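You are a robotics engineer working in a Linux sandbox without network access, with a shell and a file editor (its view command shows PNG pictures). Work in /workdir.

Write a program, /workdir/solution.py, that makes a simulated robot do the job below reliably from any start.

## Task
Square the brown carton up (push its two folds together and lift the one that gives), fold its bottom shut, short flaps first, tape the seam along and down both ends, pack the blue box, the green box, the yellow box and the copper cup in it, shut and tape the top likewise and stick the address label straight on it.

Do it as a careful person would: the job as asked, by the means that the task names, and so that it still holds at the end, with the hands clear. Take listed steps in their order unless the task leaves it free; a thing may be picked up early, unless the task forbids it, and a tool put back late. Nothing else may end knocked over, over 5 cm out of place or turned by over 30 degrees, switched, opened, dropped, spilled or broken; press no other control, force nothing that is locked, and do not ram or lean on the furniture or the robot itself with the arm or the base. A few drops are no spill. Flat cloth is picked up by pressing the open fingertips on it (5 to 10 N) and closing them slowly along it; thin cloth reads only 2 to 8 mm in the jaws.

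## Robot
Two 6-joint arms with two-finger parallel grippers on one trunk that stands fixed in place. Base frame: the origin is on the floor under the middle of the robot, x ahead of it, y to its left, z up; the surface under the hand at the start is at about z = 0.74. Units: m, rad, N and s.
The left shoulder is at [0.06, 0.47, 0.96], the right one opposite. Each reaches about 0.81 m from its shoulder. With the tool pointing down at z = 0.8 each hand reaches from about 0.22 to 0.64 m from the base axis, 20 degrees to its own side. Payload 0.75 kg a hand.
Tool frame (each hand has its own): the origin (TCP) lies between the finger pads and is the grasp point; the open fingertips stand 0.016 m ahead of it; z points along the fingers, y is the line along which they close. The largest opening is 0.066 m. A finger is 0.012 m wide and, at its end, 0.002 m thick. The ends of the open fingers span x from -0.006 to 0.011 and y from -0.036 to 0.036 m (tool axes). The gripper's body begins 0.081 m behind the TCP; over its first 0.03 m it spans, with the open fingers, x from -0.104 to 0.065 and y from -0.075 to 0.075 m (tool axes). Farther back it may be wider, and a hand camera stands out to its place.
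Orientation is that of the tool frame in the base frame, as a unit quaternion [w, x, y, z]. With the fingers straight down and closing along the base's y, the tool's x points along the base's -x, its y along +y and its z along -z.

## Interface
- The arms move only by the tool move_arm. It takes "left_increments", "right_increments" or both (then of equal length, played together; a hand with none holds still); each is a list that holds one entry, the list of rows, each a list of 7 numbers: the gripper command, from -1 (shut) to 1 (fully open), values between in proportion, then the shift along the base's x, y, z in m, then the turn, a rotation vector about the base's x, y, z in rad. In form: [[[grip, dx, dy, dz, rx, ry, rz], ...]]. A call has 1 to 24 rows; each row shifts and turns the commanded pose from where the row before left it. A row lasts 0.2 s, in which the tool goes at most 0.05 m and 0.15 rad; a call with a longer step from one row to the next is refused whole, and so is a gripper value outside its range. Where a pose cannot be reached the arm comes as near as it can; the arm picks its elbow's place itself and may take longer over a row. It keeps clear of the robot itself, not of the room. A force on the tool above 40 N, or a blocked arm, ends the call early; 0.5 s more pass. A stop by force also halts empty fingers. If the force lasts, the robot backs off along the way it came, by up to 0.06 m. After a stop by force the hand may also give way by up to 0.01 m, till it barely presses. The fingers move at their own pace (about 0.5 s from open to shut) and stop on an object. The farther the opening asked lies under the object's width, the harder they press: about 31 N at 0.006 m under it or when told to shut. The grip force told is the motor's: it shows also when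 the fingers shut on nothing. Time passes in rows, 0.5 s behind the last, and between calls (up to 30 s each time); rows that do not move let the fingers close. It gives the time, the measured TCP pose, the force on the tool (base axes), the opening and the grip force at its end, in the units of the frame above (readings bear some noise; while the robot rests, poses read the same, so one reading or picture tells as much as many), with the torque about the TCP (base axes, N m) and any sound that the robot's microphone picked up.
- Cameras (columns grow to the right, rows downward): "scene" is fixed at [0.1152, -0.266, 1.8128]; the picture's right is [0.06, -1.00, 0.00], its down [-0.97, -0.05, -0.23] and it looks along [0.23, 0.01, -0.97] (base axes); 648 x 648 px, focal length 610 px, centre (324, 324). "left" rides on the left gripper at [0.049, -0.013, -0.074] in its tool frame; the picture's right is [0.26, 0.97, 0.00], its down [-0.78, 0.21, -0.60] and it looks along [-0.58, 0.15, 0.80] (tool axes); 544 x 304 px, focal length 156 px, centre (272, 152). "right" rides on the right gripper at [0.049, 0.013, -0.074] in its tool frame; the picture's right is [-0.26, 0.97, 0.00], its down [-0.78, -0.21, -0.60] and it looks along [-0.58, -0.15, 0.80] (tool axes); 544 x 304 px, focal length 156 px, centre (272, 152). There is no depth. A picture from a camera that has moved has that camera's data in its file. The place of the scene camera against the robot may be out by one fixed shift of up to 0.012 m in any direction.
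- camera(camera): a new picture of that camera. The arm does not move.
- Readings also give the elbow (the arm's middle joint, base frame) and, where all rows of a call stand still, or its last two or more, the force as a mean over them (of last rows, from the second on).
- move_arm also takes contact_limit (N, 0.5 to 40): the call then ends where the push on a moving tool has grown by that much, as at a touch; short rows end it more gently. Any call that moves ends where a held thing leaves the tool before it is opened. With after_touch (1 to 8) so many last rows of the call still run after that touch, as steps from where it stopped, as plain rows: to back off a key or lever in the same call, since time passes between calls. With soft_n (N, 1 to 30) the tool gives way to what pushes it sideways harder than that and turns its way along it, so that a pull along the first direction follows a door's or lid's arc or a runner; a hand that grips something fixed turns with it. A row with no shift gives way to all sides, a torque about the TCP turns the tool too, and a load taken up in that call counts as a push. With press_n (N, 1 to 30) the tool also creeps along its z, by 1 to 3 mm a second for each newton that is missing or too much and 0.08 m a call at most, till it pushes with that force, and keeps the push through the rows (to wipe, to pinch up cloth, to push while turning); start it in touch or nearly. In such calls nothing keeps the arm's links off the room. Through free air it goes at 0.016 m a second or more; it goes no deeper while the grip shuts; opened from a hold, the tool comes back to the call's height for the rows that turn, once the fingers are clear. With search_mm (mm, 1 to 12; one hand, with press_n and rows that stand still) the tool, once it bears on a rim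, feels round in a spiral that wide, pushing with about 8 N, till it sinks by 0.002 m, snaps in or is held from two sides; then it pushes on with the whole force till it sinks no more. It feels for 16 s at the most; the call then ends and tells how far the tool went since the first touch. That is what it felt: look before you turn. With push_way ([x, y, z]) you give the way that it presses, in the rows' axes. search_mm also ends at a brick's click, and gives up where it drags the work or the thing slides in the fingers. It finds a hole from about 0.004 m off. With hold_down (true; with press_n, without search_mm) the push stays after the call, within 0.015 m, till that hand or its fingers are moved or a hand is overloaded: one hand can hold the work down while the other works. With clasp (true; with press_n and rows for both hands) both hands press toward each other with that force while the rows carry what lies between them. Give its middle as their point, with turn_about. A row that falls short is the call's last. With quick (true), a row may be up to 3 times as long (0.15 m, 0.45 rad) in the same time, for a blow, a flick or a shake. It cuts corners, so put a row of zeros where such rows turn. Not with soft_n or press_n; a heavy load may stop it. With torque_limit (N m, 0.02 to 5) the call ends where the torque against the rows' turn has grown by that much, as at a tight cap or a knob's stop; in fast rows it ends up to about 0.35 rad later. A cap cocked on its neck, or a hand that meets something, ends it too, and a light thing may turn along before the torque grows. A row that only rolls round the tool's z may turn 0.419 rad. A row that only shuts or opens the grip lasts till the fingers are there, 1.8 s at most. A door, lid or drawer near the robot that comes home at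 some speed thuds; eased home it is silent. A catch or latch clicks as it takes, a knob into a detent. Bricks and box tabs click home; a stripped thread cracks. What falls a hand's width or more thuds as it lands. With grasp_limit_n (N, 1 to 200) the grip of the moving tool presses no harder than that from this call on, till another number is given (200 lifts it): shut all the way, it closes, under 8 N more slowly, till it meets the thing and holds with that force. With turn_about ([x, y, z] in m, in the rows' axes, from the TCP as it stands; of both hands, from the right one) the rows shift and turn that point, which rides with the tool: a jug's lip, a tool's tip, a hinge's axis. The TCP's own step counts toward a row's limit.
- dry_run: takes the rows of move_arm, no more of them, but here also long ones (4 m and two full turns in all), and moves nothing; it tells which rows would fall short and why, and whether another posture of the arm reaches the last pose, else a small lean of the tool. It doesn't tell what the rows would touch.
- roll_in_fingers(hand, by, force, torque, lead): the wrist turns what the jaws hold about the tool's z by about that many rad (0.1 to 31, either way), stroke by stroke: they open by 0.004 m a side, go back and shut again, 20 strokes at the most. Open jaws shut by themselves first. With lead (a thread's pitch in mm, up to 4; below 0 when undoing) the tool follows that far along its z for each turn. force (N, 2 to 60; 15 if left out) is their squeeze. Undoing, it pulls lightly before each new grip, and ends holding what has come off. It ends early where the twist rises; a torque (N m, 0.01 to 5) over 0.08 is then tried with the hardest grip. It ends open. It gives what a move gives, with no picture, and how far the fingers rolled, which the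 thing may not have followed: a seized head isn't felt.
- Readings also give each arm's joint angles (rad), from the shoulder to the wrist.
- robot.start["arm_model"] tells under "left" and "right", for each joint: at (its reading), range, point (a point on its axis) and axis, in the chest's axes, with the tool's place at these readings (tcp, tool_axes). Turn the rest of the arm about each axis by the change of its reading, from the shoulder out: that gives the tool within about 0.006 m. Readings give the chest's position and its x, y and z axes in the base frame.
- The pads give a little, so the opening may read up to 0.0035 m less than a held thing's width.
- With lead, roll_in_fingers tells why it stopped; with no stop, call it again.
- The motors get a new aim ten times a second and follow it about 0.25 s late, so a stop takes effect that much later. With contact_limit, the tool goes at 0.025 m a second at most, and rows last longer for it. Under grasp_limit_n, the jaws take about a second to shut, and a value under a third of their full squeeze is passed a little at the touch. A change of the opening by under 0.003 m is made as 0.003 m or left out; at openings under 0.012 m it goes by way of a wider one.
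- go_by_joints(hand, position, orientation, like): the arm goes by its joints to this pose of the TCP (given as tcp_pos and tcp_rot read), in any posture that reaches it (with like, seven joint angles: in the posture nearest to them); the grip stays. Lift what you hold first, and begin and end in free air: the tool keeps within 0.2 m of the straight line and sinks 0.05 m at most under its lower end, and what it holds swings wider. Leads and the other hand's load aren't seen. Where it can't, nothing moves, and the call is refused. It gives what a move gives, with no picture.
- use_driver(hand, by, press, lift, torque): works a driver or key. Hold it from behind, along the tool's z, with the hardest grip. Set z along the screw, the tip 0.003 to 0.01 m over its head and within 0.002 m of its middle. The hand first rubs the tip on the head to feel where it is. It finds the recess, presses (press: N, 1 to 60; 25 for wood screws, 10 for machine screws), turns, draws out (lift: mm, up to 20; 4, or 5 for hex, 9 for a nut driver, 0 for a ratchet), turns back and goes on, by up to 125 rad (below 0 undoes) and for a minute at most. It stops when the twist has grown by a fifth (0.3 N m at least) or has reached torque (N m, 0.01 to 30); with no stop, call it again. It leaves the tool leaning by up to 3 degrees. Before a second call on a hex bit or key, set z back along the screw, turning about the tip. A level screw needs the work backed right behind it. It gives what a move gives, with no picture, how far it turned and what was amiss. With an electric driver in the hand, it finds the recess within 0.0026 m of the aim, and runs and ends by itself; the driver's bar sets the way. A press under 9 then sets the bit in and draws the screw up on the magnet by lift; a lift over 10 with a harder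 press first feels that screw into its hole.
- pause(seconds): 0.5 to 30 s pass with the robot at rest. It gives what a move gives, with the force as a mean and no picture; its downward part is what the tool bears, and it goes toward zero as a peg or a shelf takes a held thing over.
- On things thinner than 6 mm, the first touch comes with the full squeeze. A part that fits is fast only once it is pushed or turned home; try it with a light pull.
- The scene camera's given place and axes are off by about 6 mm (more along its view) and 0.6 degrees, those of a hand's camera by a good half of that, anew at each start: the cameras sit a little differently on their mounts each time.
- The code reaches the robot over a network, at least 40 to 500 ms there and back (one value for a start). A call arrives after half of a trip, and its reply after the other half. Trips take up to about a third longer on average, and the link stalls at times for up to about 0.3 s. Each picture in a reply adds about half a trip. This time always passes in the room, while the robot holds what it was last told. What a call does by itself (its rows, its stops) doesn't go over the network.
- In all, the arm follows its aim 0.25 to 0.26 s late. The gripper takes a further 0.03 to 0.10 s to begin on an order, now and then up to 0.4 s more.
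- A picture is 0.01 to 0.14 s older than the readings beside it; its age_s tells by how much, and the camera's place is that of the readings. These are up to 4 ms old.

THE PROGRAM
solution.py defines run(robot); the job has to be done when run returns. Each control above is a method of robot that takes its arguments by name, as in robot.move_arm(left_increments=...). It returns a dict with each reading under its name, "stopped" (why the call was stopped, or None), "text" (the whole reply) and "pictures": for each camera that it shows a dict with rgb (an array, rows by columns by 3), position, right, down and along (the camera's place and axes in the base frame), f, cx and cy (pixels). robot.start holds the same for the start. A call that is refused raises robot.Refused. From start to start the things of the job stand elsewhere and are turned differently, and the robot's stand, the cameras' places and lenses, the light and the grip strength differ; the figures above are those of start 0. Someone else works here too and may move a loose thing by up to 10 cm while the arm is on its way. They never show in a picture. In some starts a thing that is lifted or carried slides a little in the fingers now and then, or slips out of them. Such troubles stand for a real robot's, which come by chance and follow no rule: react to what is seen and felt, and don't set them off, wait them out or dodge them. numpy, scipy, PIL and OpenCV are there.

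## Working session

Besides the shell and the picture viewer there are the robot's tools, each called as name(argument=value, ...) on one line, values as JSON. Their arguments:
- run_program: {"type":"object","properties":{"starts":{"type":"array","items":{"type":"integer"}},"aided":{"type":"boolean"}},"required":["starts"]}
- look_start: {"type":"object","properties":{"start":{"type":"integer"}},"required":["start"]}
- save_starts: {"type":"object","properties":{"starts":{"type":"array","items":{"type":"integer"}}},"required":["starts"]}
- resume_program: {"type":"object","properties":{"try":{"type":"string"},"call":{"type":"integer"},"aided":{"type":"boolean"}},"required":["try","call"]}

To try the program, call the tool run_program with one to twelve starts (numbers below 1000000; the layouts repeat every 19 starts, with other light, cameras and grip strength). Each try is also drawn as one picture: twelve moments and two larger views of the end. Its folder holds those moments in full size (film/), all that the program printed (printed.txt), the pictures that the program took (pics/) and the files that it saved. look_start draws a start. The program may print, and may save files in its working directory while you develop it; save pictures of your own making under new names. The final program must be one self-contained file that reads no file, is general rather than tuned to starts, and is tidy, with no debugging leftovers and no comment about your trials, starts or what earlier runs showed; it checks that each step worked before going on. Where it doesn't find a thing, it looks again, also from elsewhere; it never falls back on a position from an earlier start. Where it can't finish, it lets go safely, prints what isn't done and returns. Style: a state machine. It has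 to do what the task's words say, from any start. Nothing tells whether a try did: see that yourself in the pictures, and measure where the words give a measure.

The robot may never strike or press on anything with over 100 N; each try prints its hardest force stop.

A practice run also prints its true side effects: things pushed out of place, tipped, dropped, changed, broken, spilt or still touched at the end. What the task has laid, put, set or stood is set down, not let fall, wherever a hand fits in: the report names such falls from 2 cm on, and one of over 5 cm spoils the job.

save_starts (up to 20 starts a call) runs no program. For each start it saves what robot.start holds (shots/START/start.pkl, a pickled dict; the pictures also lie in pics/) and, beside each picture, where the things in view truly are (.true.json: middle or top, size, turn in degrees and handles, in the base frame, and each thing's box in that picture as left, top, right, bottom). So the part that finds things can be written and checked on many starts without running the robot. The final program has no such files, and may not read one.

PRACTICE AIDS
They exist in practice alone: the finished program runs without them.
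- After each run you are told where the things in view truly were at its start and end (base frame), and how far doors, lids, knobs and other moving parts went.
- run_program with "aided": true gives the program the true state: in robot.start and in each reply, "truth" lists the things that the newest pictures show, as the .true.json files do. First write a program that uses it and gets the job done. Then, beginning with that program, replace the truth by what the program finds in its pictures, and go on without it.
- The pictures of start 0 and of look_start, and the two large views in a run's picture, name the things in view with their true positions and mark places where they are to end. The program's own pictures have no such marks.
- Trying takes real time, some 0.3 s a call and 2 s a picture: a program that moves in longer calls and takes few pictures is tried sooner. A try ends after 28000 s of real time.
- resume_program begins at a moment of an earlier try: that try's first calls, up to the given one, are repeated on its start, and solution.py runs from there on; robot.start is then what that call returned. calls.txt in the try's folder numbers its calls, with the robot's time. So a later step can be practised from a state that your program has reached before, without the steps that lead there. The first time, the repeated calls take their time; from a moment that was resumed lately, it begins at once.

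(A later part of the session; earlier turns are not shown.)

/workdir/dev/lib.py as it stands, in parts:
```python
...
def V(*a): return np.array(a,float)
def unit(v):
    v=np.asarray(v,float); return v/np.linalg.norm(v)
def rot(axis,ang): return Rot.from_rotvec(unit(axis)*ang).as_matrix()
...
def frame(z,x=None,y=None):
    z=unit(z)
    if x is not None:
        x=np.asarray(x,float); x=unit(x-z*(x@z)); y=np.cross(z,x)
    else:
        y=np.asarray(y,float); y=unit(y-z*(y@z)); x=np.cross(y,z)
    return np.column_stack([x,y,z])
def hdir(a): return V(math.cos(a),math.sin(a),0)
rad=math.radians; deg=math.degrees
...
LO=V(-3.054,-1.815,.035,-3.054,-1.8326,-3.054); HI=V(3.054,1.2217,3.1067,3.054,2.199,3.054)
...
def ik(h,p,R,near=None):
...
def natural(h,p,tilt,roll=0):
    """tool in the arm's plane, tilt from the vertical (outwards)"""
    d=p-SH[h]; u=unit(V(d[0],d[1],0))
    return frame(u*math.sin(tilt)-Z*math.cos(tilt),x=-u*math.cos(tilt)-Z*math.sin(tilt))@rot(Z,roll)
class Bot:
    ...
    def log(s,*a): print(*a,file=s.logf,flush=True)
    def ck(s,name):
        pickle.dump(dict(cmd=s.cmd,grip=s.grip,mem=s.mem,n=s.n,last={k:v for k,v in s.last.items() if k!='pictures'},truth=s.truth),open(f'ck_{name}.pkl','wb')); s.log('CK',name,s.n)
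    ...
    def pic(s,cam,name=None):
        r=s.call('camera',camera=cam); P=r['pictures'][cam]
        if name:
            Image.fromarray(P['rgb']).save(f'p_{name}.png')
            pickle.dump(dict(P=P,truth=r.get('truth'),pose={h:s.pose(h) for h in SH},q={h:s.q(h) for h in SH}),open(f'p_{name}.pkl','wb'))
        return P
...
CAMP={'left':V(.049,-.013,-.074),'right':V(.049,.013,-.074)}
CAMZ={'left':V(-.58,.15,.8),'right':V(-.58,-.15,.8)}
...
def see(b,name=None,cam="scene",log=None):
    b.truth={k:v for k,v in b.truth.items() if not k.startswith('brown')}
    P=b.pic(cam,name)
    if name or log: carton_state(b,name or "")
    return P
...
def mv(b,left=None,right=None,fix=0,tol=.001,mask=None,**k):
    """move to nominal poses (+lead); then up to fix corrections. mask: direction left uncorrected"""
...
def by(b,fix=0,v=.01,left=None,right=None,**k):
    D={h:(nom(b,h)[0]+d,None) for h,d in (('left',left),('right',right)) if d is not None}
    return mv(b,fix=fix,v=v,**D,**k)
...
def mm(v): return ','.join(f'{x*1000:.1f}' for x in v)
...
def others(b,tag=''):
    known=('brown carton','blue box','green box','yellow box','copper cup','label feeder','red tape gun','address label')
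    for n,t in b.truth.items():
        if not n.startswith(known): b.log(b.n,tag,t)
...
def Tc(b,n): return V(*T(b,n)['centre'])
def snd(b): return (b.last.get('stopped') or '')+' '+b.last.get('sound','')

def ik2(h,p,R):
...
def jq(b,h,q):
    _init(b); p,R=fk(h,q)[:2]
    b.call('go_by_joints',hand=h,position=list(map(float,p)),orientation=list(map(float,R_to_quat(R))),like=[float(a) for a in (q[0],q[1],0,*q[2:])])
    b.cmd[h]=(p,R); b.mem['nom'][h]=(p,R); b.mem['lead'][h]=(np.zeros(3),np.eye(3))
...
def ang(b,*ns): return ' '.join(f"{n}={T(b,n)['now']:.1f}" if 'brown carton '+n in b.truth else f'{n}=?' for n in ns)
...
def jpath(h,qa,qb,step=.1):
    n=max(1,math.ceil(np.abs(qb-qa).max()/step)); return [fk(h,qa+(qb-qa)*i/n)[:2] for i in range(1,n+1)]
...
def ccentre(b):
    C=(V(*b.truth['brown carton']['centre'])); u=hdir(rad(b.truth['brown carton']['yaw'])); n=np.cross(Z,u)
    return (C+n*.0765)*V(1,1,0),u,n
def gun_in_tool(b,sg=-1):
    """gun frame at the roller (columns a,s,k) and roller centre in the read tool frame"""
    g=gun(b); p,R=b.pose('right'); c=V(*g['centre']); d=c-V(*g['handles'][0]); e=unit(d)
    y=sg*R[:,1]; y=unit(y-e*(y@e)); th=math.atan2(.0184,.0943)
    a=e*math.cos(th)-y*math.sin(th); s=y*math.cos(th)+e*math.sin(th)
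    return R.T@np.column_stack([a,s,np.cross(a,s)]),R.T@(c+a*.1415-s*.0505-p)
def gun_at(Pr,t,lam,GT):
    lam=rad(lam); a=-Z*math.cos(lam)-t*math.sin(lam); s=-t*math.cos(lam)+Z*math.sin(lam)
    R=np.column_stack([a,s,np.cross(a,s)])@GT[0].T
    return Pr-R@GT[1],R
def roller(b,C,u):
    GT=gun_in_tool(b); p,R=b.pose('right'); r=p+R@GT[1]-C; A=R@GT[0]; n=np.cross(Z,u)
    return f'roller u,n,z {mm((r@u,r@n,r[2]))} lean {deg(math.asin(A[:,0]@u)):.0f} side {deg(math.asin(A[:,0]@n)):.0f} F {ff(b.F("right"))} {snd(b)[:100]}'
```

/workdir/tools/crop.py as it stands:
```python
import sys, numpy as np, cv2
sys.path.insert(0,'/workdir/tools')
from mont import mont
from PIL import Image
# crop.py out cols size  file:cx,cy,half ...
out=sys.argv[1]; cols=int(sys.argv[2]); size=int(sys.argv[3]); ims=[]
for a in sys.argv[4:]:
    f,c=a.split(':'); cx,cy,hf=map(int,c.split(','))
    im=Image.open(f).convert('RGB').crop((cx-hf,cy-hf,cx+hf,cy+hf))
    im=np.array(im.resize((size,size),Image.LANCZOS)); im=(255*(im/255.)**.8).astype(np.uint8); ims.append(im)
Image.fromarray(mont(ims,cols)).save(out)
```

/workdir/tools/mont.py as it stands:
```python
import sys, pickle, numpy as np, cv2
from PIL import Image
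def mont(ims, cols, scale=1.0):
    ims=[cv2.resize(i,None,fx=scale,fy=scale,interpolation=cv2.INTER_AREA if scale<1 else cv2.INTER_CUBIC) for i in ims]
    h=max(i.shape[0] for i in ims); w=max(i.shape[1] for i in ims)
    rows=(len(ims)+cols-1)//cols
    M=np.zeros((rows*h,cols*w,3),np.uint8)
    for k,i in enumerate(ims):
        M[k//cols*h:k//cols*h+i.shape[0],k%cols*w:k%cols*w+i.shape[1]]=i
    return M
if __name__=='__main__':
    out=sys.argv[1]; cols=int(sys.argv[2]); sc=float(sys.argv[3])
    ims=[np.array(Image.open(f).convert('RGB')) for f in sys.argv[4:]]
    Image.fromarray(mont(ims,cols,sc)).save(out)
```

resume_program(try="043_start6", call=303, aided=true)

```text
start 6: the program ran to its end; ended at 421 s after 35 calls; force stops 0; side effects: spares carton back bottom is still touched; spares carton front bottom is still touched; spares tape gun is still touched; picture: runs/044_start6/film.png
truly, at the start (base frame, m): brown carton middle [0.404, -0.076, 0.742], turned -85.0 degrees; blue box middle [0.508, 0.161, 0.756], turned -2.0 degrees; brown carton inside top [0.359, -0.08, 0.818], turned -85.0 degrees; green box middle [0.279, 0.096, 0.754], turned -139.0 degrees; yellow box middle [0.394, 0.172, 0.752], turned 152.0 degrees; copper cup middle [0.222, 0.193, 0.761], turned -90.0 degrees; address label middle [0.4, 0.306, 0.815], turned -93.0 degrees; brown carton left bottom flap middle [0.316, -0.048, 0.748], turned to 0.0 degrees (shut 90.0, open 0.0); brown carton front bottom flap middle [0.315, -0.084, 0.742], turned to 0.0 degrees (shut 90.0, open 0.0); brown carton left wall middle [0.401, -0.041, 0.748], turned to 2.0 degrees (shut 90.0, open 0.0); label feeder middle [0.426, 0.305, 0.777], turned -93.0 degrees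; brown carton back bottom flap middle [0.328, -0.233, 0.751], turned to 0.0 degrees (shut 90.0, open 0.0); brown carton back wall middle [0.416, -0.225, 0.751], turned to 178.0 degrees (shut 90.0, open 0.0); brown carton left top flap middle [0.486, -0.034, 0.748], turned to 0.0 degrees (shut 90.0, open 0.0); brown carton front top flap middle [0.492, -0.069, 0.742], turned to 0.0 degrees (shut 90.0, open 0.0); brown carton back top flap middle [0.505, -0.218, 0.751], turned to 0.0 degrees (shut 90.0, open 0.0)
truly, at the end (base frame, m): brown carton middle [0.279, -0.268, 0.864], turned -57.0 degrees; blue box middle [0.508, 0.161, 0.756], turned -2.0 degrees; brown carton inside top [0.342, -0.227, 0.909], turned -57.0 degrees; green box middle [0.279, 0.096, 0.754], turned -139.0 degrees; yellow box middle [0.394, 0.172, 0.752], turned 152.0 degrees; copper cup middle [0.222, 0.193, 0.761], turned -90.0 degrees; address label middle [0.4, 0.306, 0.815], turned -93.0 degrees; brown carton left bottom flap middle [0.302, -0.162, 0.911], turned to 90.0 degrees (shut 90.0, open 0.0); brown carton back bottom flap middle [0.372, -0.201, 0.916], turned to 90.3 degrees (shut 90.0, open 0.0); brown carton left wall middle [0.28, -0.131, 0.865], turned to 91.8 degrees (shut 90.0, open 0.0); brown carton front bottom flap middle [0.31, -0.248, 0.916], turned to 88.1 degrees (shut 90.0, open 0.0); brown carton back wall middle [0.404, -0.18, 0.866], turned to 88.2 degrees (shut 90.0, open 0.0); red tape gun middle [0.392, -0.273, 1.07], turned -176.0 degrees; brown carton left top flap middle [0.281, -0.13, 0.78], turned to -0.0 degrees (shut 90.0, open 0.0); leaflet middle [0.725, -0.08, 0.873], turned -82.0 degrees
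truly, parts that move: brown carton left bottom flap turns from 90 (shut) to 0 (open) degrees: 0 at the start, 0 to 92.2 on the way, 90 at the end; brown carton front bottom flap turns from 90 (shut) to 0 (open) degrees: 0 at the start, -1.2 to 88.1 on the way, 88.1 at the end; brown carton left wall turns from 90 (shut) to 0 (open) degrees: 2 at the start, 2 to 91.8 on the way, 91.8 at the end; brown carton back bottom flap turns from 90 (shut) to 0 (open) degrees: 0 at the start, 0 to 90.3 on the way, 90.3 at the end; brown carton back wall turns from 90 (shut) to 0 (open) degrees: 178 at the start, 88.2 to 178 on the way, 88.2 at the end; brown carton left top flap turns from 90 (shut) to 0 (open) degrees: 0 at the start, 0 to 0 on the way, -0 at the end; brown carton front top flap turns from 90 (shut) to 0 (open) degrees: 0 at the start, -0.8 to 13.7 on the way, 13.7 at the end; brown carton back top flap turns from 90 (shut) to 0 (open) degrees: 0 at the start, -6.8 to 0.8 on the way, -6.8 at the end
```

```bash
cd /workdir; cd $(ls -d runs/*|tail -1); cat log.txt | grep -v ' c\['; python3 ../../tools/crop.py ../../view/a.png 3 380 p_c.png:490,280,130 p_e.png:490,280,130 p_g.png:490,280,130 p_lc.png:272,100,130 p_le.png:272,100,130 p_lg.png:272,100,130
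```

```text
(array([[ 0.5117, -0.0016,  0.8592],
       [-0.0032, -1.    ,  0.    ],
       [ 0.8592, -0.0027, -0.5117]]), array([0.1312, 0.0307, 0.2003]))
309 a roller u,n,z 157.8,-5.4,941.0 lean -10 side -2 F 8,0,-1   C 361.5,-219.9 front bottom flap=84.3 back bottom flap=90.3
309  {'name': 'leaflet', 'centre': [0.725, -0.08, 0.873], 'size': [0.42, 0.193, 0.265], 'yaw': -82.0, 'tilt': 0, 'foot_top_z': [0.74, 1.005]}
314 b roller u,n,z 144.8,-1.0,877.7 lean -10 side 0 F 7,1,-5   C 361.5,-219.9 front bottom flap=84.2 back bottom flap=90.3
314  {'name': 'leaflet', 'centre': [0.725, -0.08, 0.873], 'size': [0.42, 0.193, 0.265], 'yaw': -82.0, 'tilt': 0, 'foot_top_z': [0.74, 1.005]}
CK a 315
319 c roller u,n,z 122.5,-1.8,878.1 lean -10 side -0 F 12,-1,1   C 361.5,-219.9 front bottom flap=84.2 back bottom flap=90.3
319  {'name': 'leaflet', 'centre': [0.725, -0.08, 0.873], 'size': [0.42, 0.193, 0.265], 'yaw': -82.0, 'tilt': 0, 'foot_top_z': [0.74, 1.005]}
324 d roller u,n,z 119.6,2.7,922.1 lean -9 side 1 F 1,-1,1   C 361.5,-219.9 front bottom flap=84.2 back bottom flap=90.3
324  {'name': 'leaflet', 'centre': [0.725, -0.08, 0.873], 'size': [0.42, 0.193, 0.265], 'yaw': -82.0, 'tilt': 0, 'foot_top_z': [0.74, 1.005]}
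327 e roller u,n,z 119.9,3.1,918.6 lean 1 side -1 F 12,-0,3   C 361.5,-219.9 front bottom flap=84.2 back bottom flap=90.3
327  {'name': 'leaflet', 'centre': [0.725, -0.08, 0.873], 'size': [0.42, 0.193, 0.265], 'yaw': -82.0, 'tilt': 0, 'foot_top_z': [0.74, 1.005]}
332 f roller u,n,z 116.9,3.6,922.9 lean 10 side 0 F 14,-2,5   C 359.5,-220.9 front bottom flap=84.1 back bottom flap=90.3
332  {'name': 'leaflet', 'centre': [0.725, -0.08, 0.873], 'size': [0.42, 0.193, 0.265], 'yaw': -82.0, 'tilt': 0, 'foot_top_z': [0.74, 1.005]}
337 g roller u,n,z 10.7,4.3,930.6 lean -2 side -3 F -3,1,-6   C 343.2,-226.3 front bottom flap=88.1 back bottom flap=90.3
337  {'name': 'leaflet', 'centre': [0.725, -0.08, 0.873], 'size': [0.42, 0.193, 0.265], 'yaw': -82.0, 'tilt': 0, 'foot_top_z': [0.74, 1.005]}
CK b 338
```

View /workdir/view/a.png

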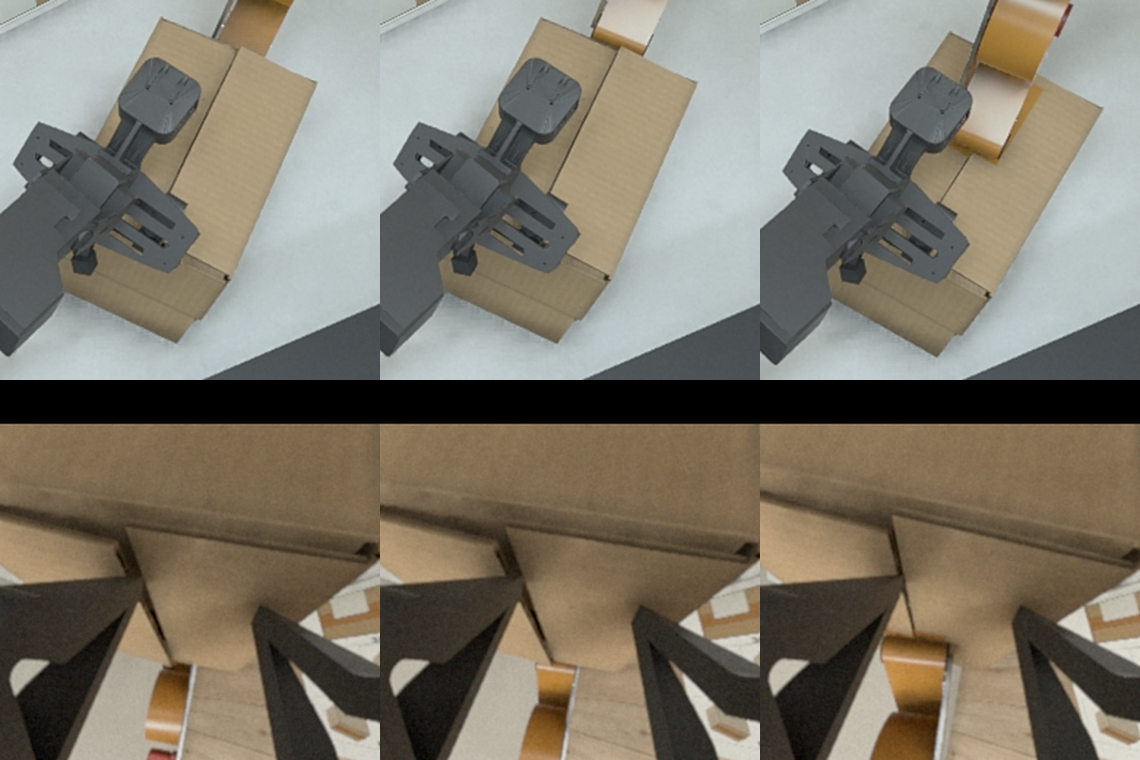

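```bash
cd /workdir
cat >> dev/lib.py <<'E'
CAMR={'left':V(.26,.97,0),'right':V(-.26,.97,0)}
def look_q(b,h,eye,target):
    """joint vector that puts the camera at eye looking at target"""
    c=frame(CAMZ[h],x=CAMR[h]); out=[]
    for a in range(0,360,15):
        R=frame(target-eye,x=V(.3,.2,1))@rot(Z,rad(a))@c.T; p=eye-R@CAMP[h]
        for q in ik2(h,p,R):
            m=min((q-LO).min(),(HI-q).min(),abs(q[4])-.1)
            low=min((p+R@V(*k))[2] for k in ((0,0,.02),(.065,0,-.1),(-.104,0,-.1),(0,.075,-.1),(0,-.075,-.1),(0,0,-.25)))
            if m>.1: out.append((min(m,.4)+min(low-.84,0)*20-.05*abs(q[3])-.03*abs(q[5]),q))
    return max(out,key=lambda a:a[0])[1]
E
sed -i "s/'red tape gun','address label')/'red tape gun','address label','leaflet')/" dev/lib.py
cat > solution.py <<'E'
import sys; sys.path.insert(0,'/workdir/dev')
from lib import *
def run(robot):
    b=Bot(robot,ck='/workdir/runs/044_start6/ck_b.pkl')
    see(b); C,u,n=ccentre(b); t=-u; GT=gun_in_tool(b)
    P=lambda uu,z,lam:gun_at(C+u*uu+Z*z,t,lam,GT)
    def L(tag,pic=False):
        see(b,tag if pic else None); b.pic('right'); C2,u2,_=ccentre(b); b.log(b.n,tag,roller(b,C2,u2),'C',mm(C2[:2]),ang(b,'front bottom flap','back bottom flap')); others(b)
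        if pic: b.pic('left','l'+tag)
    by(b,left=Z*.06-u*.08); L('a')
    jq(b,'left',look_q(b,'left',C+n*.2-u*.14+Z*.95,C-u*.08+Z*.92)); L('b',1); b.ck('a')
    mv(b,right=P(-.04,.927,10),v=.005,fix=1,mask=Z); L('c'); C,u,n=ccentre(b); t=-u
    mv(b,right=P(-.10,.927,25),v=.005,fix=1,mask=Z); L('d',1); C,u,n=ccentre(b); t=-u; b.ck('b')
    mv(b,right=[P(-.112-.012*math.sin(rad(a)),.918+.011*math.cos(rad(a)),25+a/6) for a in (0,30,60,90)],v=.003,fix=1); L('e',1)
    mv(b,right=P(-.123,.875,40),v=.005,fix=1); L('f',1); b.ck('c')
    mv(b,right=P(-.13,.872,15),v=.005,wv=.05,fix=1); L('g',1)
    mv(b,right=P(-.15,.865,-10),v=.005,wv=.05,fix=1); L('h',1); b.ck('d')
E
```

```text
(no output)
```

resume_program(try="044_start6", call=338, aided=true)

```text
start 6: the program crashed; ended at 442 s after 17 calls; force stops 0; side effects: spares tape gun is still touched; picture: runs/045_start6/film.png
truly, at the start (base frame, m): brown carton middle [0.404, -0.076, 0.742], turned -85.0 degrees; blue box middle [0.508, 0.161, 0.756], turned -2.0 degrees; brown carton inside top [0.359, -0.08, 0.818], turned -85.0 degrees; green box middle [0.279, 0.096, 0.754], turned -139.0 degrees; yellow box middle [0.394, 0.172, 0.752], turned 152.0 degrees; copper cup middle [0.222, 0.193, 0.761], turned -90.0 degrees; address label middle [0.4, 0.306, 0.815], turned -93.0 degrees; brown carton left bottom flap middle [0.316, -0.048, 0.748], turned to 0.0 degrees (shut 90.0, open 0.0); brown carton front bottom flap middle [0.315, -0.084, 0.742], turned to 0.0 degrees (shut 90.0, open 0.0); brown carton left wall middle [0.401, -0.041, 0.748], turned to 2.0 degrees (shut 90.0, open 0.0); label feeder middle [0.426, 0.305, 0.777], turned -93.0 degrees; brown carton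 back bottom flap middle [0.328, -0.233, 0.751], turned to 0.0 degrees (shut 90.0, open 0.0); brown carton back wall middle [0.416, -0.225, 0.751], turned to 178.0 degrees (shut 90.0, open 0.0); brown carton left top flap middle [0.486, -0.034, 0.748], turned to 0.0 degrees (shut 90.0, open 0.0); brown carton front top flap middle [0.492, -0.069, 0.742], turned to 0.0 degrees (shut 90.0, open 0.0); brown carton back top flap middle [0.505, -0.218, 0.751], turned to 0.0 degrees (shut 90.0, open 0.0)
truly, at the end (base frame, m): blue box middle [0.508, 0.161, 0.756], turned -2.0 degrees; green box middle [0.279, 0.096, 0.754], turned -139.0 degrees; yellow box middle [0.394, 0.172, 0.752], turned 152.0 degrees; copper cup middle [0.222, 0.193, 0.761], turned -90.0 degrees; address label middle [0.4, 0.306, 0.815], turned -93.0 degrees; brown carton back wall middle [0.397, -0.147, 0.866], turned to 88.2 degrees (shut 90.0, open 0.0); brown carton back bottom flap middle [0.367, -0.171, 0.917], turned to 90.2 degrees (shut 90.0, open 0.0); brown carton left bottom flap middle [0.293, -0.138, 0.913], turned to 89.9 degrees (shut 90.0, open 0.0); red tape gun middle [0.267, -0.103, 1.08], turned -49.0 degrees; brown carton left wall middle [0.269, -0.108, 0.866], turned to 91.8 degrees (shut 90.0, open 0.0); brown carton back top flap middle [0.397, -0.147, 0.778], turned to -0.5 degrees (shut 90.0, open 0.0); brown carton front bottom flap middle [0.309, -0.222, 0.917], turned to 90.0 degrees (shut 90.0, open 0.0); brown carton right bottom flap middle [0.382, -0.256, 0.913], turned to 89.9 degrees (shut 90.0, open 0.0); brown carton left top flap middle [0.269, -0.108, 0.781], turned to -0.0 degrees (shut 90.0, open 0.0); leaflet middle [0.725, -0.08, 0.873], turned -82.0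 degrees; label feeder middle [0.426, 0.305, 0.777], turned -93.0 degrees
truly, parts that move: brown carton left bottom flap turns from 90 (shut) to 0 (open) degrees: 0 at the start, 0 to 90 on the way, 89.9 at the end; brown carton front bottom flap turns from 90 (shut) to 0 (open) degrees: 0 at the start, 0 to 90 on the way, 90 at the end; brown carton left wall turns from 90 (shut) to 0 (open) degrees: 2 at the start, 2 to 91.8 on the way, 91.8 at the end; brown carton back bottom flap turns from 90 (shut) to 0 (open) degrees: 0 at the start, 0 to 90.3 on the way, 90.2 at the end; brown carton back wall turns from 90 (shut) to 0 (open) degrees: 178 at the start, 88.2 to 178 on the way, 88.2 at the end; brown carton left top flap turns from 90 (shut) to 0 (open) degrees: 0 at the start, 0 to 0 on the way, -0 at the end; brown carton front top flap turns from 90 (shut) to 0 (open) degrees: 0 at the start, 0 to 0 on the way, 0 at the end; brown carton back top flap turns from 90 (shut) to 0 (open) degrees: 0 at the start, -1.6 to 0 on the way, -0.5 at the end
Traceback (most recent call last):
  File "solution.py", line 13, in run
    mv(b,right=P(-.10,.927,25),v=.005,fix=1,mask=Z); L('d',1); C,u,n=ccentre(b); t=-u; b.ck('b')
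                                                     ~^^^^^^^
  File "solution.py", line 8, in L
    see(b,tag if pic else None); b.pic('right'); C2,u2,_=ccentre(b); b.log(b.n,tag,roller(b,C2,u2),'C',mm(C2[:2]),ang(b,'front bottom flap','back bottom flap')); others(b)
                                                         ~~~~~~~^^^
  File "/workdir/dev/lib.py", line 297, in ccentre
    C=(V(*b.truth['brown carton']['centre'])); u=hdir(rad(b.truth['brown carton']['yaw'])); n=np.cross(Z,u)
          ~~~~~~~^^^^^^^^^^^^^^^^
KeyError: 'brown carton'
```

```bash
cd /workdir; cd $(ls -d runs/*|tail -1); cat log.txt | grep -v ' c\['; python3 ../../tools/crop.py ../../view/a.png 3 380 p_lb.png:272,152,130 p_ld.png:272,152,130 p_le.png:272,152,130 p_lf.png:272,152,130 p_lg.png:272,152,130 p_lh.png:272,152,130
```

```text
342 a roller u,n,z 34.8,1.3,932.2 lean -3 side -0 F -2,0,-3  heard: rip C 336.3,-199.9 front bottom flap=89.6 back bottom flap=90.3
345 b roller u,n,z 34.2,0.3,932.2 lean -3 side -0 F -1,0,-1  heard: rip C 337.3,-199.9 front bottom flap=89.6 back bottom flap=90.3
CK a 346
350 c roller u,n,z -23.2,-7.7,931.2 lean 9 side -0 F -5,-6,-8   C 339.3,-198.9 front bottom flap=90.0 back bottom flap=90.2
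354 d kw=88 fbf=90 kbf=90 ktf=-0 lbf=90 ltf=-0 lw=92 rbf=90Traceback (most recent call last):
  File "/workdir/runs/045_start6/../../tools/crop.py", line 9, in <module>
    im=Image.open(f).convert('RGB').crop((cx-hf,cy-hf,cx+hf,cy+hf))
       ~~~~~~~~~~^^^
    fp = builtins.open(filename, "rb")
FileNotFoundError: [Errno 2] No such file or directory: 'p_ld.png'
```

View /workdir/view/a.png

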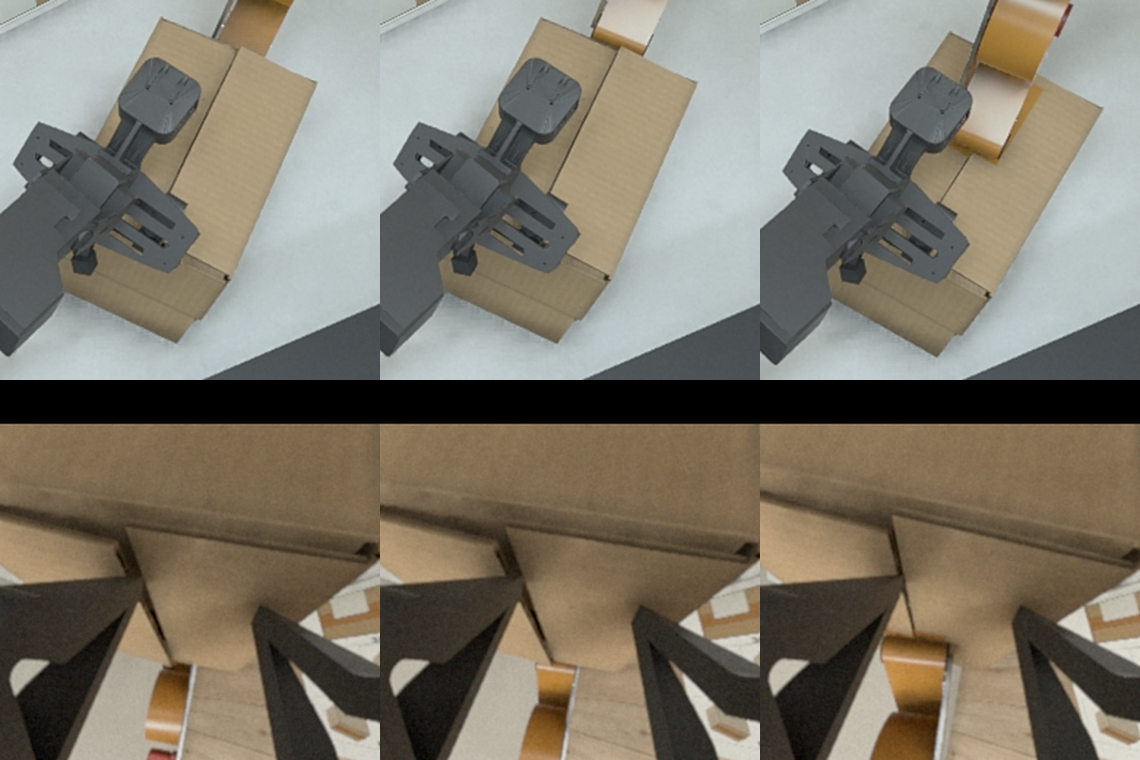

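```bash
cd /workdir; cat >> dev/lib.py <<'E'
def ccentre(b):
    """centre, u (left to right wall), n (front to back wall) of the bottom-up carton from whatever truth shows"""
    Tt=b.truth
    if 'brown carton' in Tt:
        u=hdir(rad(Tt['brown carton']['yaw'])); n=np.cross(Z,u); r=(V(*Tt['brown carton']['centre'])+n*.0765)*V(1,1,0),u,n
    else:
        f=next(Tt['brown carton '+k] for k in ('back bottom flap','back top flap','front bottom flap') if 'brown carton '+k in Tt)
        u=unit(V(*f['axis'])*V(1,1,0)); u*=np.sign(u@b.mem.get('cu',-Y)); n=np.cross(Z,u)
        k,o=next((k,o) for k,o in (('back wall',-n*.0765),('left wall',u*.112),('right wall',-u*.112)) if 'brown carton '+k in Tt)
        r=(Tc(b,k)+o)*V(1,1,0),u,n
    b.mem['cu']=r[1]; return r
E
rm view/a.png
```

```text
(no output)
```

resume_program(try="044_start6", call=338, aided=true)

```text
start 6: the program ran to its end; ended at 468 s after 39 calls; force stops 0; side effects: spares tape gun is still touched; picture: runs/046_start6/film.png
truly, at the start (base frame, m): brown carton middle [0.404, -0.076, 0.742], turned -85.0 degrees; blue box middle [0.508, 0.161, 0.756], turned -2.0 degrees; brown carton inside top [0.359, -0.08, 0.818], turned -85.0 degrees; green box middle [0.279, 0.096, 0.754], turned -139.0 degrees; yellow box middle [0.394, 0.172, 0.752], turned 152.0 degrees; copper cup middle [0.222, 0.193, 0.761], turned -90.0 degrees; address label middle [0.4, 0.306, 0.815], turned -93.0 degrees; brown carton left bottom flap middle [0.316, -0.048, 0.748], turned to 0.0 degrees (shut 90.0, open 0.0); brown carton front bottom flap middle [0.315, -0.084, 0.742], turned to 0.0 degrees (shut 90.0, open 0.0); brown carton left wall middle [0.401, -0.041, 0.748], turned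 to 2.0 degrees (shut 90.0, open 0.0); label feeder middle [0.426, 0.305, 0.777], turned -93.0 degrees; brown carton back bottom flap middle [0.328, -0.233, 0.751], turned to 0.0 degrees (shut 90.0, open 0.0); brown carton back wall middle [0.416, -0.225, 0.751], turned to 178.0 degrees (shut 90.0, open 0.0); brown carton left top flap middle [0.486, -0.034, 0.748], turned to 0.0 degrees (shut 90.0, open 0.0); brown carton front top flap middle [0.492, -0.069, 0.742], turned to 0.0 degrees (shut 90.0, open 0.0); brown carton back top flap middle [0.505, -0.218, 0.751], turned to 0.0 degrees (shut 90.0, open 0.0)
truly, at the end (base frame, m): brown carton middle [0.289, -0.259, 0.866], turned -52.0 degrees; blue box middle [0.508, 0.161, 0.756], turned -2.0 degrees; green box middle [0.279, 0.096, 0.754], turned -139.0 degrees; yellow box middle [0.394, 0.172, 0.752], turned 152.0 degrees; copper cup middle [0.222, 0.193, 0.761], turned -90.0 degrees; address label middle [0.4, 0.306, 0.815], turned -93.0 degrees; brown carton back wall middle [0.408, -0.161, 0.866], turned to 88.2 degrees (shut 90.0, open 0.0); brown carton back bottom flap middle [0.378, -0.184, 0.917], turned to 90.3 degrees (shut 90.0, open 0.0); brown carton left bottom flap middle [0.305, -0.151, 0.913], turned to 90.0 degrees (shut 90.0, open 0.0); red tape gun middle [0.286, -0.131, 1.015], turned 123.0 degrees; brown carton left wall middle [0.28, -0.121, 0.866], turned to 91.8 degrees (shut 90.0, open 0.0); brown carton back top flap middle [0.408, -0.161, 0.778], turned to -0.4 degrees (shut 90.0, open 0.0); brown carton front bottom flap middle [0.32, -0.236, 0.917], turned to 89.9 degrees (shut 90.0, open 0.0); brown carton left top flap middle [0.28, -0.121, 0.781], turned to -0.0 degrees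 (shut 90.0, open 0.0); brown carton right bottom flap middle [0.393, -0.269, 0.913], turned to 90.1 degrees (shut 90.0, open 0.0); leaflet middle [0.725, -0.08, 0.873], turned -82.0 degrees
truly, parts that move: brown carton left bottom flap turns from 90 (shut) to 0 (open) degrees: 0 at the start, 0 to 90 on the way, 90 at the end; brown carton front bottom flap turns from 90 (shut) to 0 (open) degrees: 0 at the start, 0 to 90 on the way, 89.9 at the end; brown carton left wall turns from 90 (shut) to 0 (open) degrees: 2 at the start, 2 to 91.8 on the way, 91.8 at the end; brown carton back bottom flap turns from 90 (shut) to 0 (open) degrees: 0 at the start, 0 to 90.3 on the way, 90.3 at the end; brown carton back wall turns from 90 (shut) to 0 (open) degrees: 178 at the start, 88.2 to 178 on the way, 88.2 at the end; brown carton left top flap turns from 90 (shut) to 0 (open) degrees: 0 at the start, 0 to 0 on the way, -0 at the end; brown carton front top flap turns from 90 (shut) to 0 (open) degrees: 0 at the start, 0 to 0 on the way, 0 at the end; brown carton back top flap turns from 90 (shut) to 0 (open) degrees: 0 at the start, -1.6 to 0 on the way, -0.4 at the end
```

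```bash
cd /workdir; cd $(ls -d runs/*|tail -1); cat log.txt | grep -v ' c\['|tail -n +5; python3 ../../tools/crop.py ../../view/a.png 3 380 p_lb.png:272,152,130 p_ld.png:272,152,130 p_le.png:272,152,130 p_lf.png:272,152,130 p_lg.png:272,152,130 p_lh.png:272,152,130
```

```text
355 d roller u,n,z -110.9,6.4,930.3 lean 24 side 1 F -0,7,5  heard: rip C 339.3,-198.9 front bottom flap=90.0 back bottom flap=90.2
CK b 356
361 e roller u,n,z -137.2,3.9,915.8 lean 38 side 1 F -0,6,0   C 339.3,-198.9 front bottom flap=90.0 back bottom flap=90.1
366 f roller u,n,z -134.7,4.2,873.2 lean 39 side 1 F -0,2,-9   C 339.3,-198.9 front bottom flap=90.0 back bottom flap=90.1
CK c 367
371 g roller u,n,z -148.2,6.2,873.8 lean 13 side 2 F 2,12,1   C 342.3,-202.9 front bottom flap=90.0 back bottom flap=90.1
376 h roller u,n,z -186.3,1.4,890.2 lean -14 side 1 F 0,2,16   C 349.3,-211.9 front bottom flap=89.9 back bottom flap=90.3
CK d 377
```

View /workdir/view/a.png

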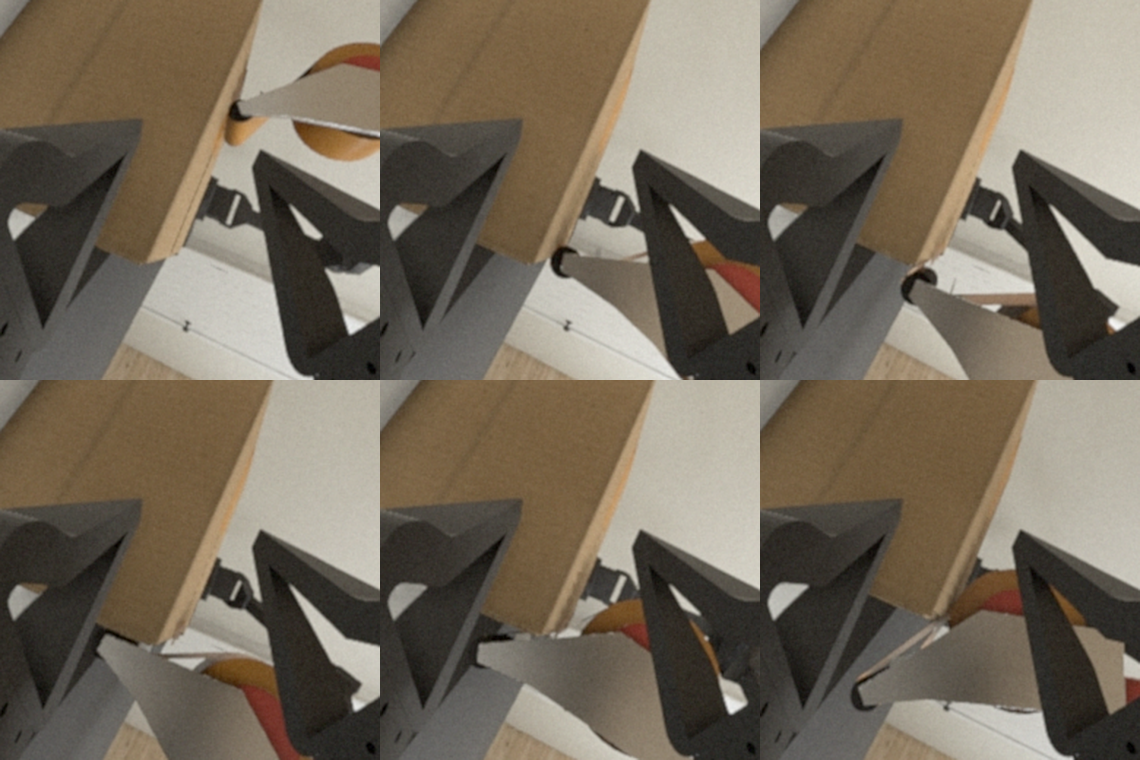

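```bash
cd /workdir; cd $(ls -d runs/*|tail -1); python3 ../../tools/crop.py ../../view/a.png 2 500 p_le.png:265,212,36 p_lf.png:238,205,40 p_lg.png:240,205,40 p_lh.png:240,205,45; python3 -c "
from PIL import Image
Image.open('../../view/a.png').rotate(90,expand=True).save('../../view/a.png')"; python3 ../../tools/crop.py ../../view/b.png 2 450 p_h.png:450,300,150 ../024_start6/$(ls ../024_start6 | grep 'p_.*png' | head -1):272,152,152
```

```text
(no output)
```

View /workdir/view/a.png

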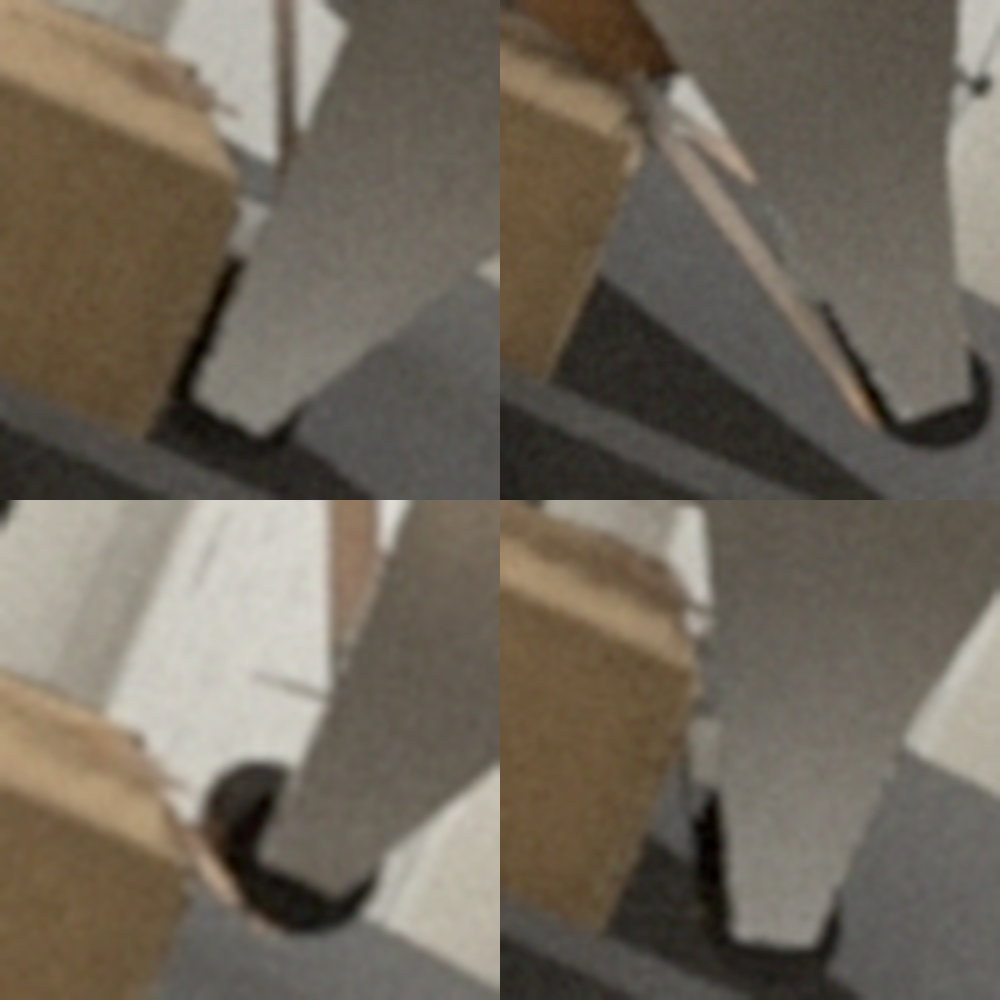

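View /workdir/view/b.png

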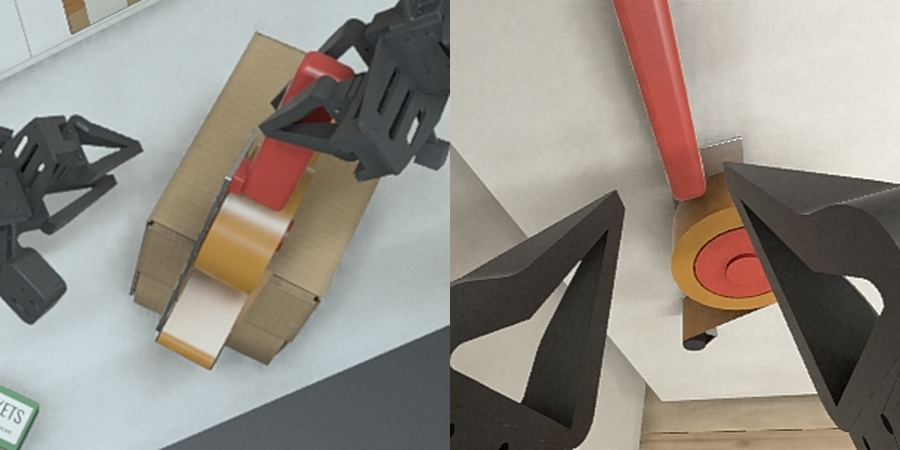

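```bash
cd /workdir
cat > solution.py <<'E'
import sys; sys.path.insert(0,'/workdir/dev')
from lib import *
def run(robot):
    b=Bot(robot,ck='/workdir/runs/046_start6/ck_b.pkl')
    see(b); C,u,n=ccentre(b); t=-u; b.pic('right'); GT=gun_in_tool(b)
    P=lambda uu,z,lam:gun_at(C+u*uu+Z*z,t,lam,GT)
    def L(tag,pic=False):
        see(b,tag if pic else None); b.pic('right'); C2,u2,_=ccentre(b); b.log(b.n,tag,roller(b,C2,u2),'C',mm(C2[:2])); others(b)
        if pic: b.pic('left','l'+tag)
    jq(b,'left',look_q(b,'left',C+n*.17-u*.2+Z*.93,C-u*.10+Z*.93))
    mv(b,right=P(-.108,.929,40),v=.003,wv=.05,fix=1,mask=Z); L('a',1); GT=gun_in_tool(b)
    mv(b,right=P(-.120,.922,42),v=.003,fix=1); L('b',1); GT=gun_in_tool(b)
    mv(b,right=P(-.122,.905,42),v=.003,fix=1); L('c'); GT=gun_in_tool(b)
    mv(b,right=P(-.120,.872,42),v=.005,fix=1); L('d',1); b.ck('a')
    mv(b,right=P(-.120,.872,30),v=.005,wv=.04,fix=1); L('e',1)
    mv(b,right=P(-.122,.872,20),v=.005,wv=.04,fix=1); L('f',1)
    mv(b,right=P(-.17,.88,20),v=.005,wv=.04,fix=1); L('g',1); b.ck('b')
E
```

```text
(no output)
```

resume_program(try="046_start6", call=356, aided=true)

```text
start 6: the program ran to its end; ended at 474 s after 36 calls; force stops 0; side effects: spares tape gun is still touched; picture: runs/047_start6/film.png
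truly, at the start (base frame, m): brown carton middle [0.404, -0.076, 0.742], turned -85.0 degrees; blue box middle [0.508, 0.161, 0.756], turned -2.0 degrees; brown carton inside top [0.359, -0.08, 0.818], turned -85.0 degrees; green box middle [0.279, 0.096, 0.754], turned -139.0 degrees; yellow box middle [0.394, 0.172, 0.752], turned 152.0 degrees; copper cup middle [0.222, 0.193, 0.761], turned -90.0 degrees; address label middle [0.4, 0.306, 0.815], turned -93.0 degrees; brown carton left bottom flap middle [0.316, -0.048, 0.748], turned to 0.0 degrees (shut 90.0, open 0.0); brown carton front bottom flap middle [0.315, -0.084, 0.742], turned to 0.0 degrees (shut 90.0, open 0.0); brown carton left wall middle [0.401, -0.041, 0.748], turned to 2.0 degrees (shut 90.0, open 0.0); label feeder middle [0.426, 0.305, 0.777], turned -93.0 degrees; brown carton back bottom flap middle [0.328, -0.233, 0.751], turned to 0.0 degrees (shut 90.0, open 0.0); brown carton back wall middle [0.416, -0.225, 0.751], turned to 178.0 degrees (shut 90.0, open 0.0); brown carton left top flap middle [0.486, -0.034, 0.748], turned to 0.0 degrees (shut 90.0, open 0.0); brown carton front top flap middle [0.492, -0.069, 0.742], turned to 0.0 degrees (shut 90.0, open 0.0); brown carton back top flap middle [0.505, -0.218, 0.751], turned to 0.0 degrees (shut 90.0, open 0.0)
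truly, at the end (base frame, m): brown carton middle [0.29, -0.245, 0.866], turned -59.0 degrees; blue box middle [0.508, 0.161, 0.756], turned -2.0 degrees; brown carton inside top [0.356, -0.205, 0.911], turned -59.0 degrees; green box middle [0.279, 0.096, 0.754], turned -139.0 degrees; yellow box middle [0.394, 0.172, 0.752], turned 152.0 degrees; copper cup middle [0.222, 0.193, 0.761], turned -90.0 degrees; address label middle [0.4, 0.306, 0.815], turned -93.0 degrees; brown carton left wall middle [0.296, -0.107, 0.866], turned to 91.8 degrees (shut 90.0, open 0.0); brown carton left bottom flap middle [0.317, -0.139, 0.913], turned to 90.0 degrees (shut 90.0, open 0.0); red tape gun middle [0.227, -0.04, 1.013], turned 2.0 degrees; brown carton left top flap middle [0.296, -0.107, 0.781], turned to 0.0 degrees (shut 90.0, open 0.0); brown carton back wall middle [0.419, -0.16, 0.866], turned to 88.2 degrees (shut 90.0, open 0.0); brown carton back bottom flap middle [0.386, -0.18, 0.917], turned to 90.3 degrees (shut 90.0, open 0.0); brown carton front bottom flap middle [0.323, -0.225, 0.917], turned to 90.3 degrees (shut 90.0, open 0.0); brown carton back top flap middle [0.419, -0.16, 0.778], turned to 0.7 degrees (shut 90.0, open 0.0); brown carton right bottom flap middle [0.392, -0.266, 0.913], turned to 90.0 degrees (shut 90.0, open 0.0)
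truly, parts that move: brown carton left bottom flap turns from 90 (shut) to 0 (open) degrees: 0 at the start, 0 to 90 on the way, 90 at the end; brown carton front bottom flap turns from 90 (shut) to 0 (open) degrees: 0 at the start, 0 to 90.3 on the way, 90.3 at the end; brown carton left wall turns from 90 (shut) to 0 (open) degrees: 2 at the start, 2 to 91.8 on the way, 91.8 at the end; brown carton back bottom flap turns from 90 (shut) to 0 (open) degrees: 0 at the start, 0 to 90.3 on the way, 90.3 at the end; brown carton back wall turns from 90 (shut) to 0 (open) degrees: 178 at the start, 88.2 to 178 on the way, 88.2 at the end; brown carton left top flap turns from 90 (shut) to 0 (open) degrees: 0 at the start, 0 to 0 on the way, 0 at the end; brown carton front top flap turns from 90 (shut) to 0 (open) degrees: 0 at the start, 0 to 0 on the way, 0 at the end; brown carton back top flap turns from 90 (shut) to 0 (open) degrees: 0 at the start, -1.4 to 0.7 on the way, 0.7 at the end
```

```bash
cd /workdir; cd $(ls -d runs/*|tail -1); cat log.txt | grep -v ' c\['| grep -v 'kw='; python3 ../../tools/crop.py ../../view/a.png 3 380 $(for k in a b d e f g; do echo p_l$k.png:262,152,80; done)
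```

```text
363 a roller u,n,z -100.5,-1.8,930.8 lean 41 side 0 F -1,8,3   C 336.4,-193.8
368 b roller u,n,z -111.0,-0.3,930.6 lean 44 side -0 F 1,-15,-4   C 339.3,-198.9
373 c roller u,n,z -94.6,-1.2,929.6 lean 49 side -1 F 0,10,12   C 338.3,-198.9
376 d roller u,n,z -72.4,-14.9,926.9 lean 55 side -5 F 1,-6,0  heard: rip stopped in row 7 (right hand): the arm was blocked; the commanded pose is now the measur C 330.3,-204.9
CK a 377
381 e roller u,n,z -192.6,2.2,852.4 lean 15 side 13 F 1,14,-0   C 355.6,-205.6
386 f roller u,n,z -193.9,1.8,859.6 lean 6 side 12 F 2,11,0   C 355.6,-205.6
391 g roller u,n,z -242.6,-0.9,868.7 lean 6 side 13 F -1,-11,-9   C 355.6,-205.6
CK b 392
```

View /workdir/view/a.png

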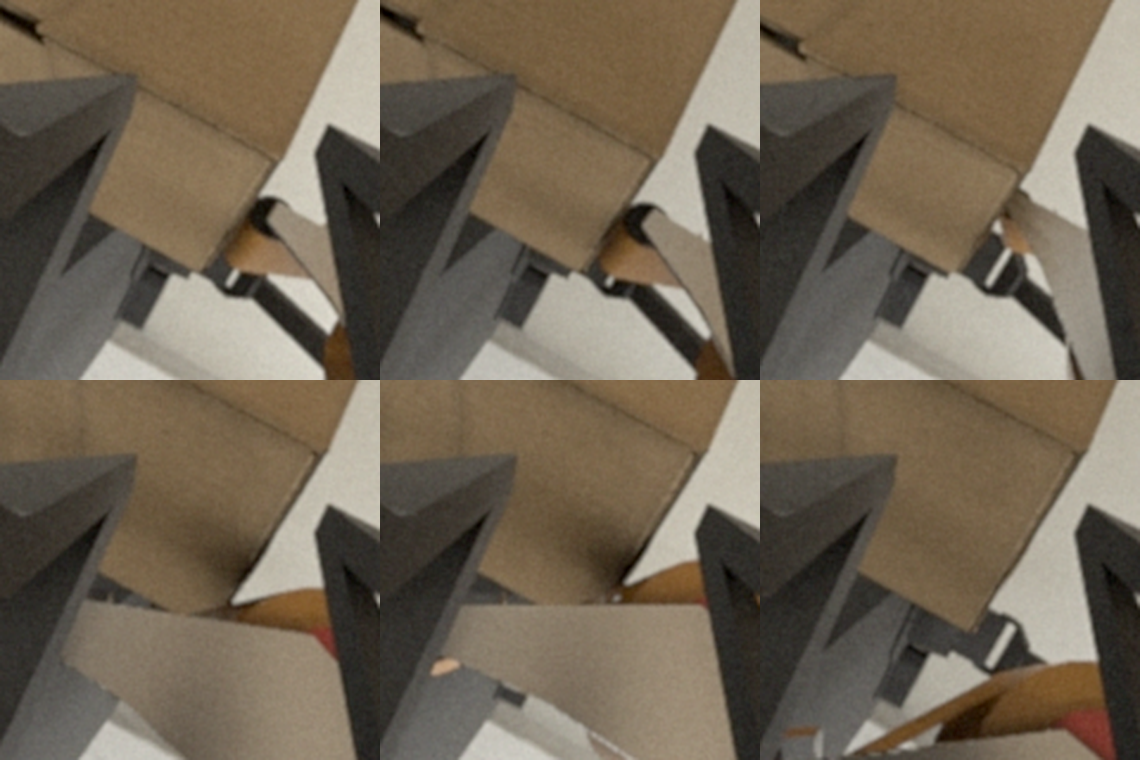

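```bash
cd /workdir; cat > solution.py <<'E'
import sys; sys.path.insert(0,'/workdir/dev')
from lib import *
def run(robot):
    b=Bot(robot,ck='/workdir/runs/047_start6/ck_b.pkl')
    see(b); C,u,n=ccentre(b)
    by(b,right=Z*.1,v=.02); b.log(snd(b)); b.pic('left','l0')
    p2=V(.36,-.56,1.14); mv(b,right=jpath('right',b.q('right'),ik('right',p2,natural('right',p2,rad(30))))); b.log(snd(b))
    see(b,'s')
    by(b,left=Z*.1)
    jq(b,'left',look_q(b,'left',C+n*.03-u*.17+Z*1.0,C-u*.08+Z*.91)); b.pic('left','l1')
    by(b,left=Z*.05); jq(b,'left',look_q(b,'left',C+n*.03-u*.05+Z*1.06,C+u*.03+Z*.91)); b.pic('left','l2')
    jq(b,'right',look_q(b,'right',C+u*.3+Z*1.15-n*.1,C+u*.11+Z*.9)) if 0 else 0
E
```

```text
(no output)
```

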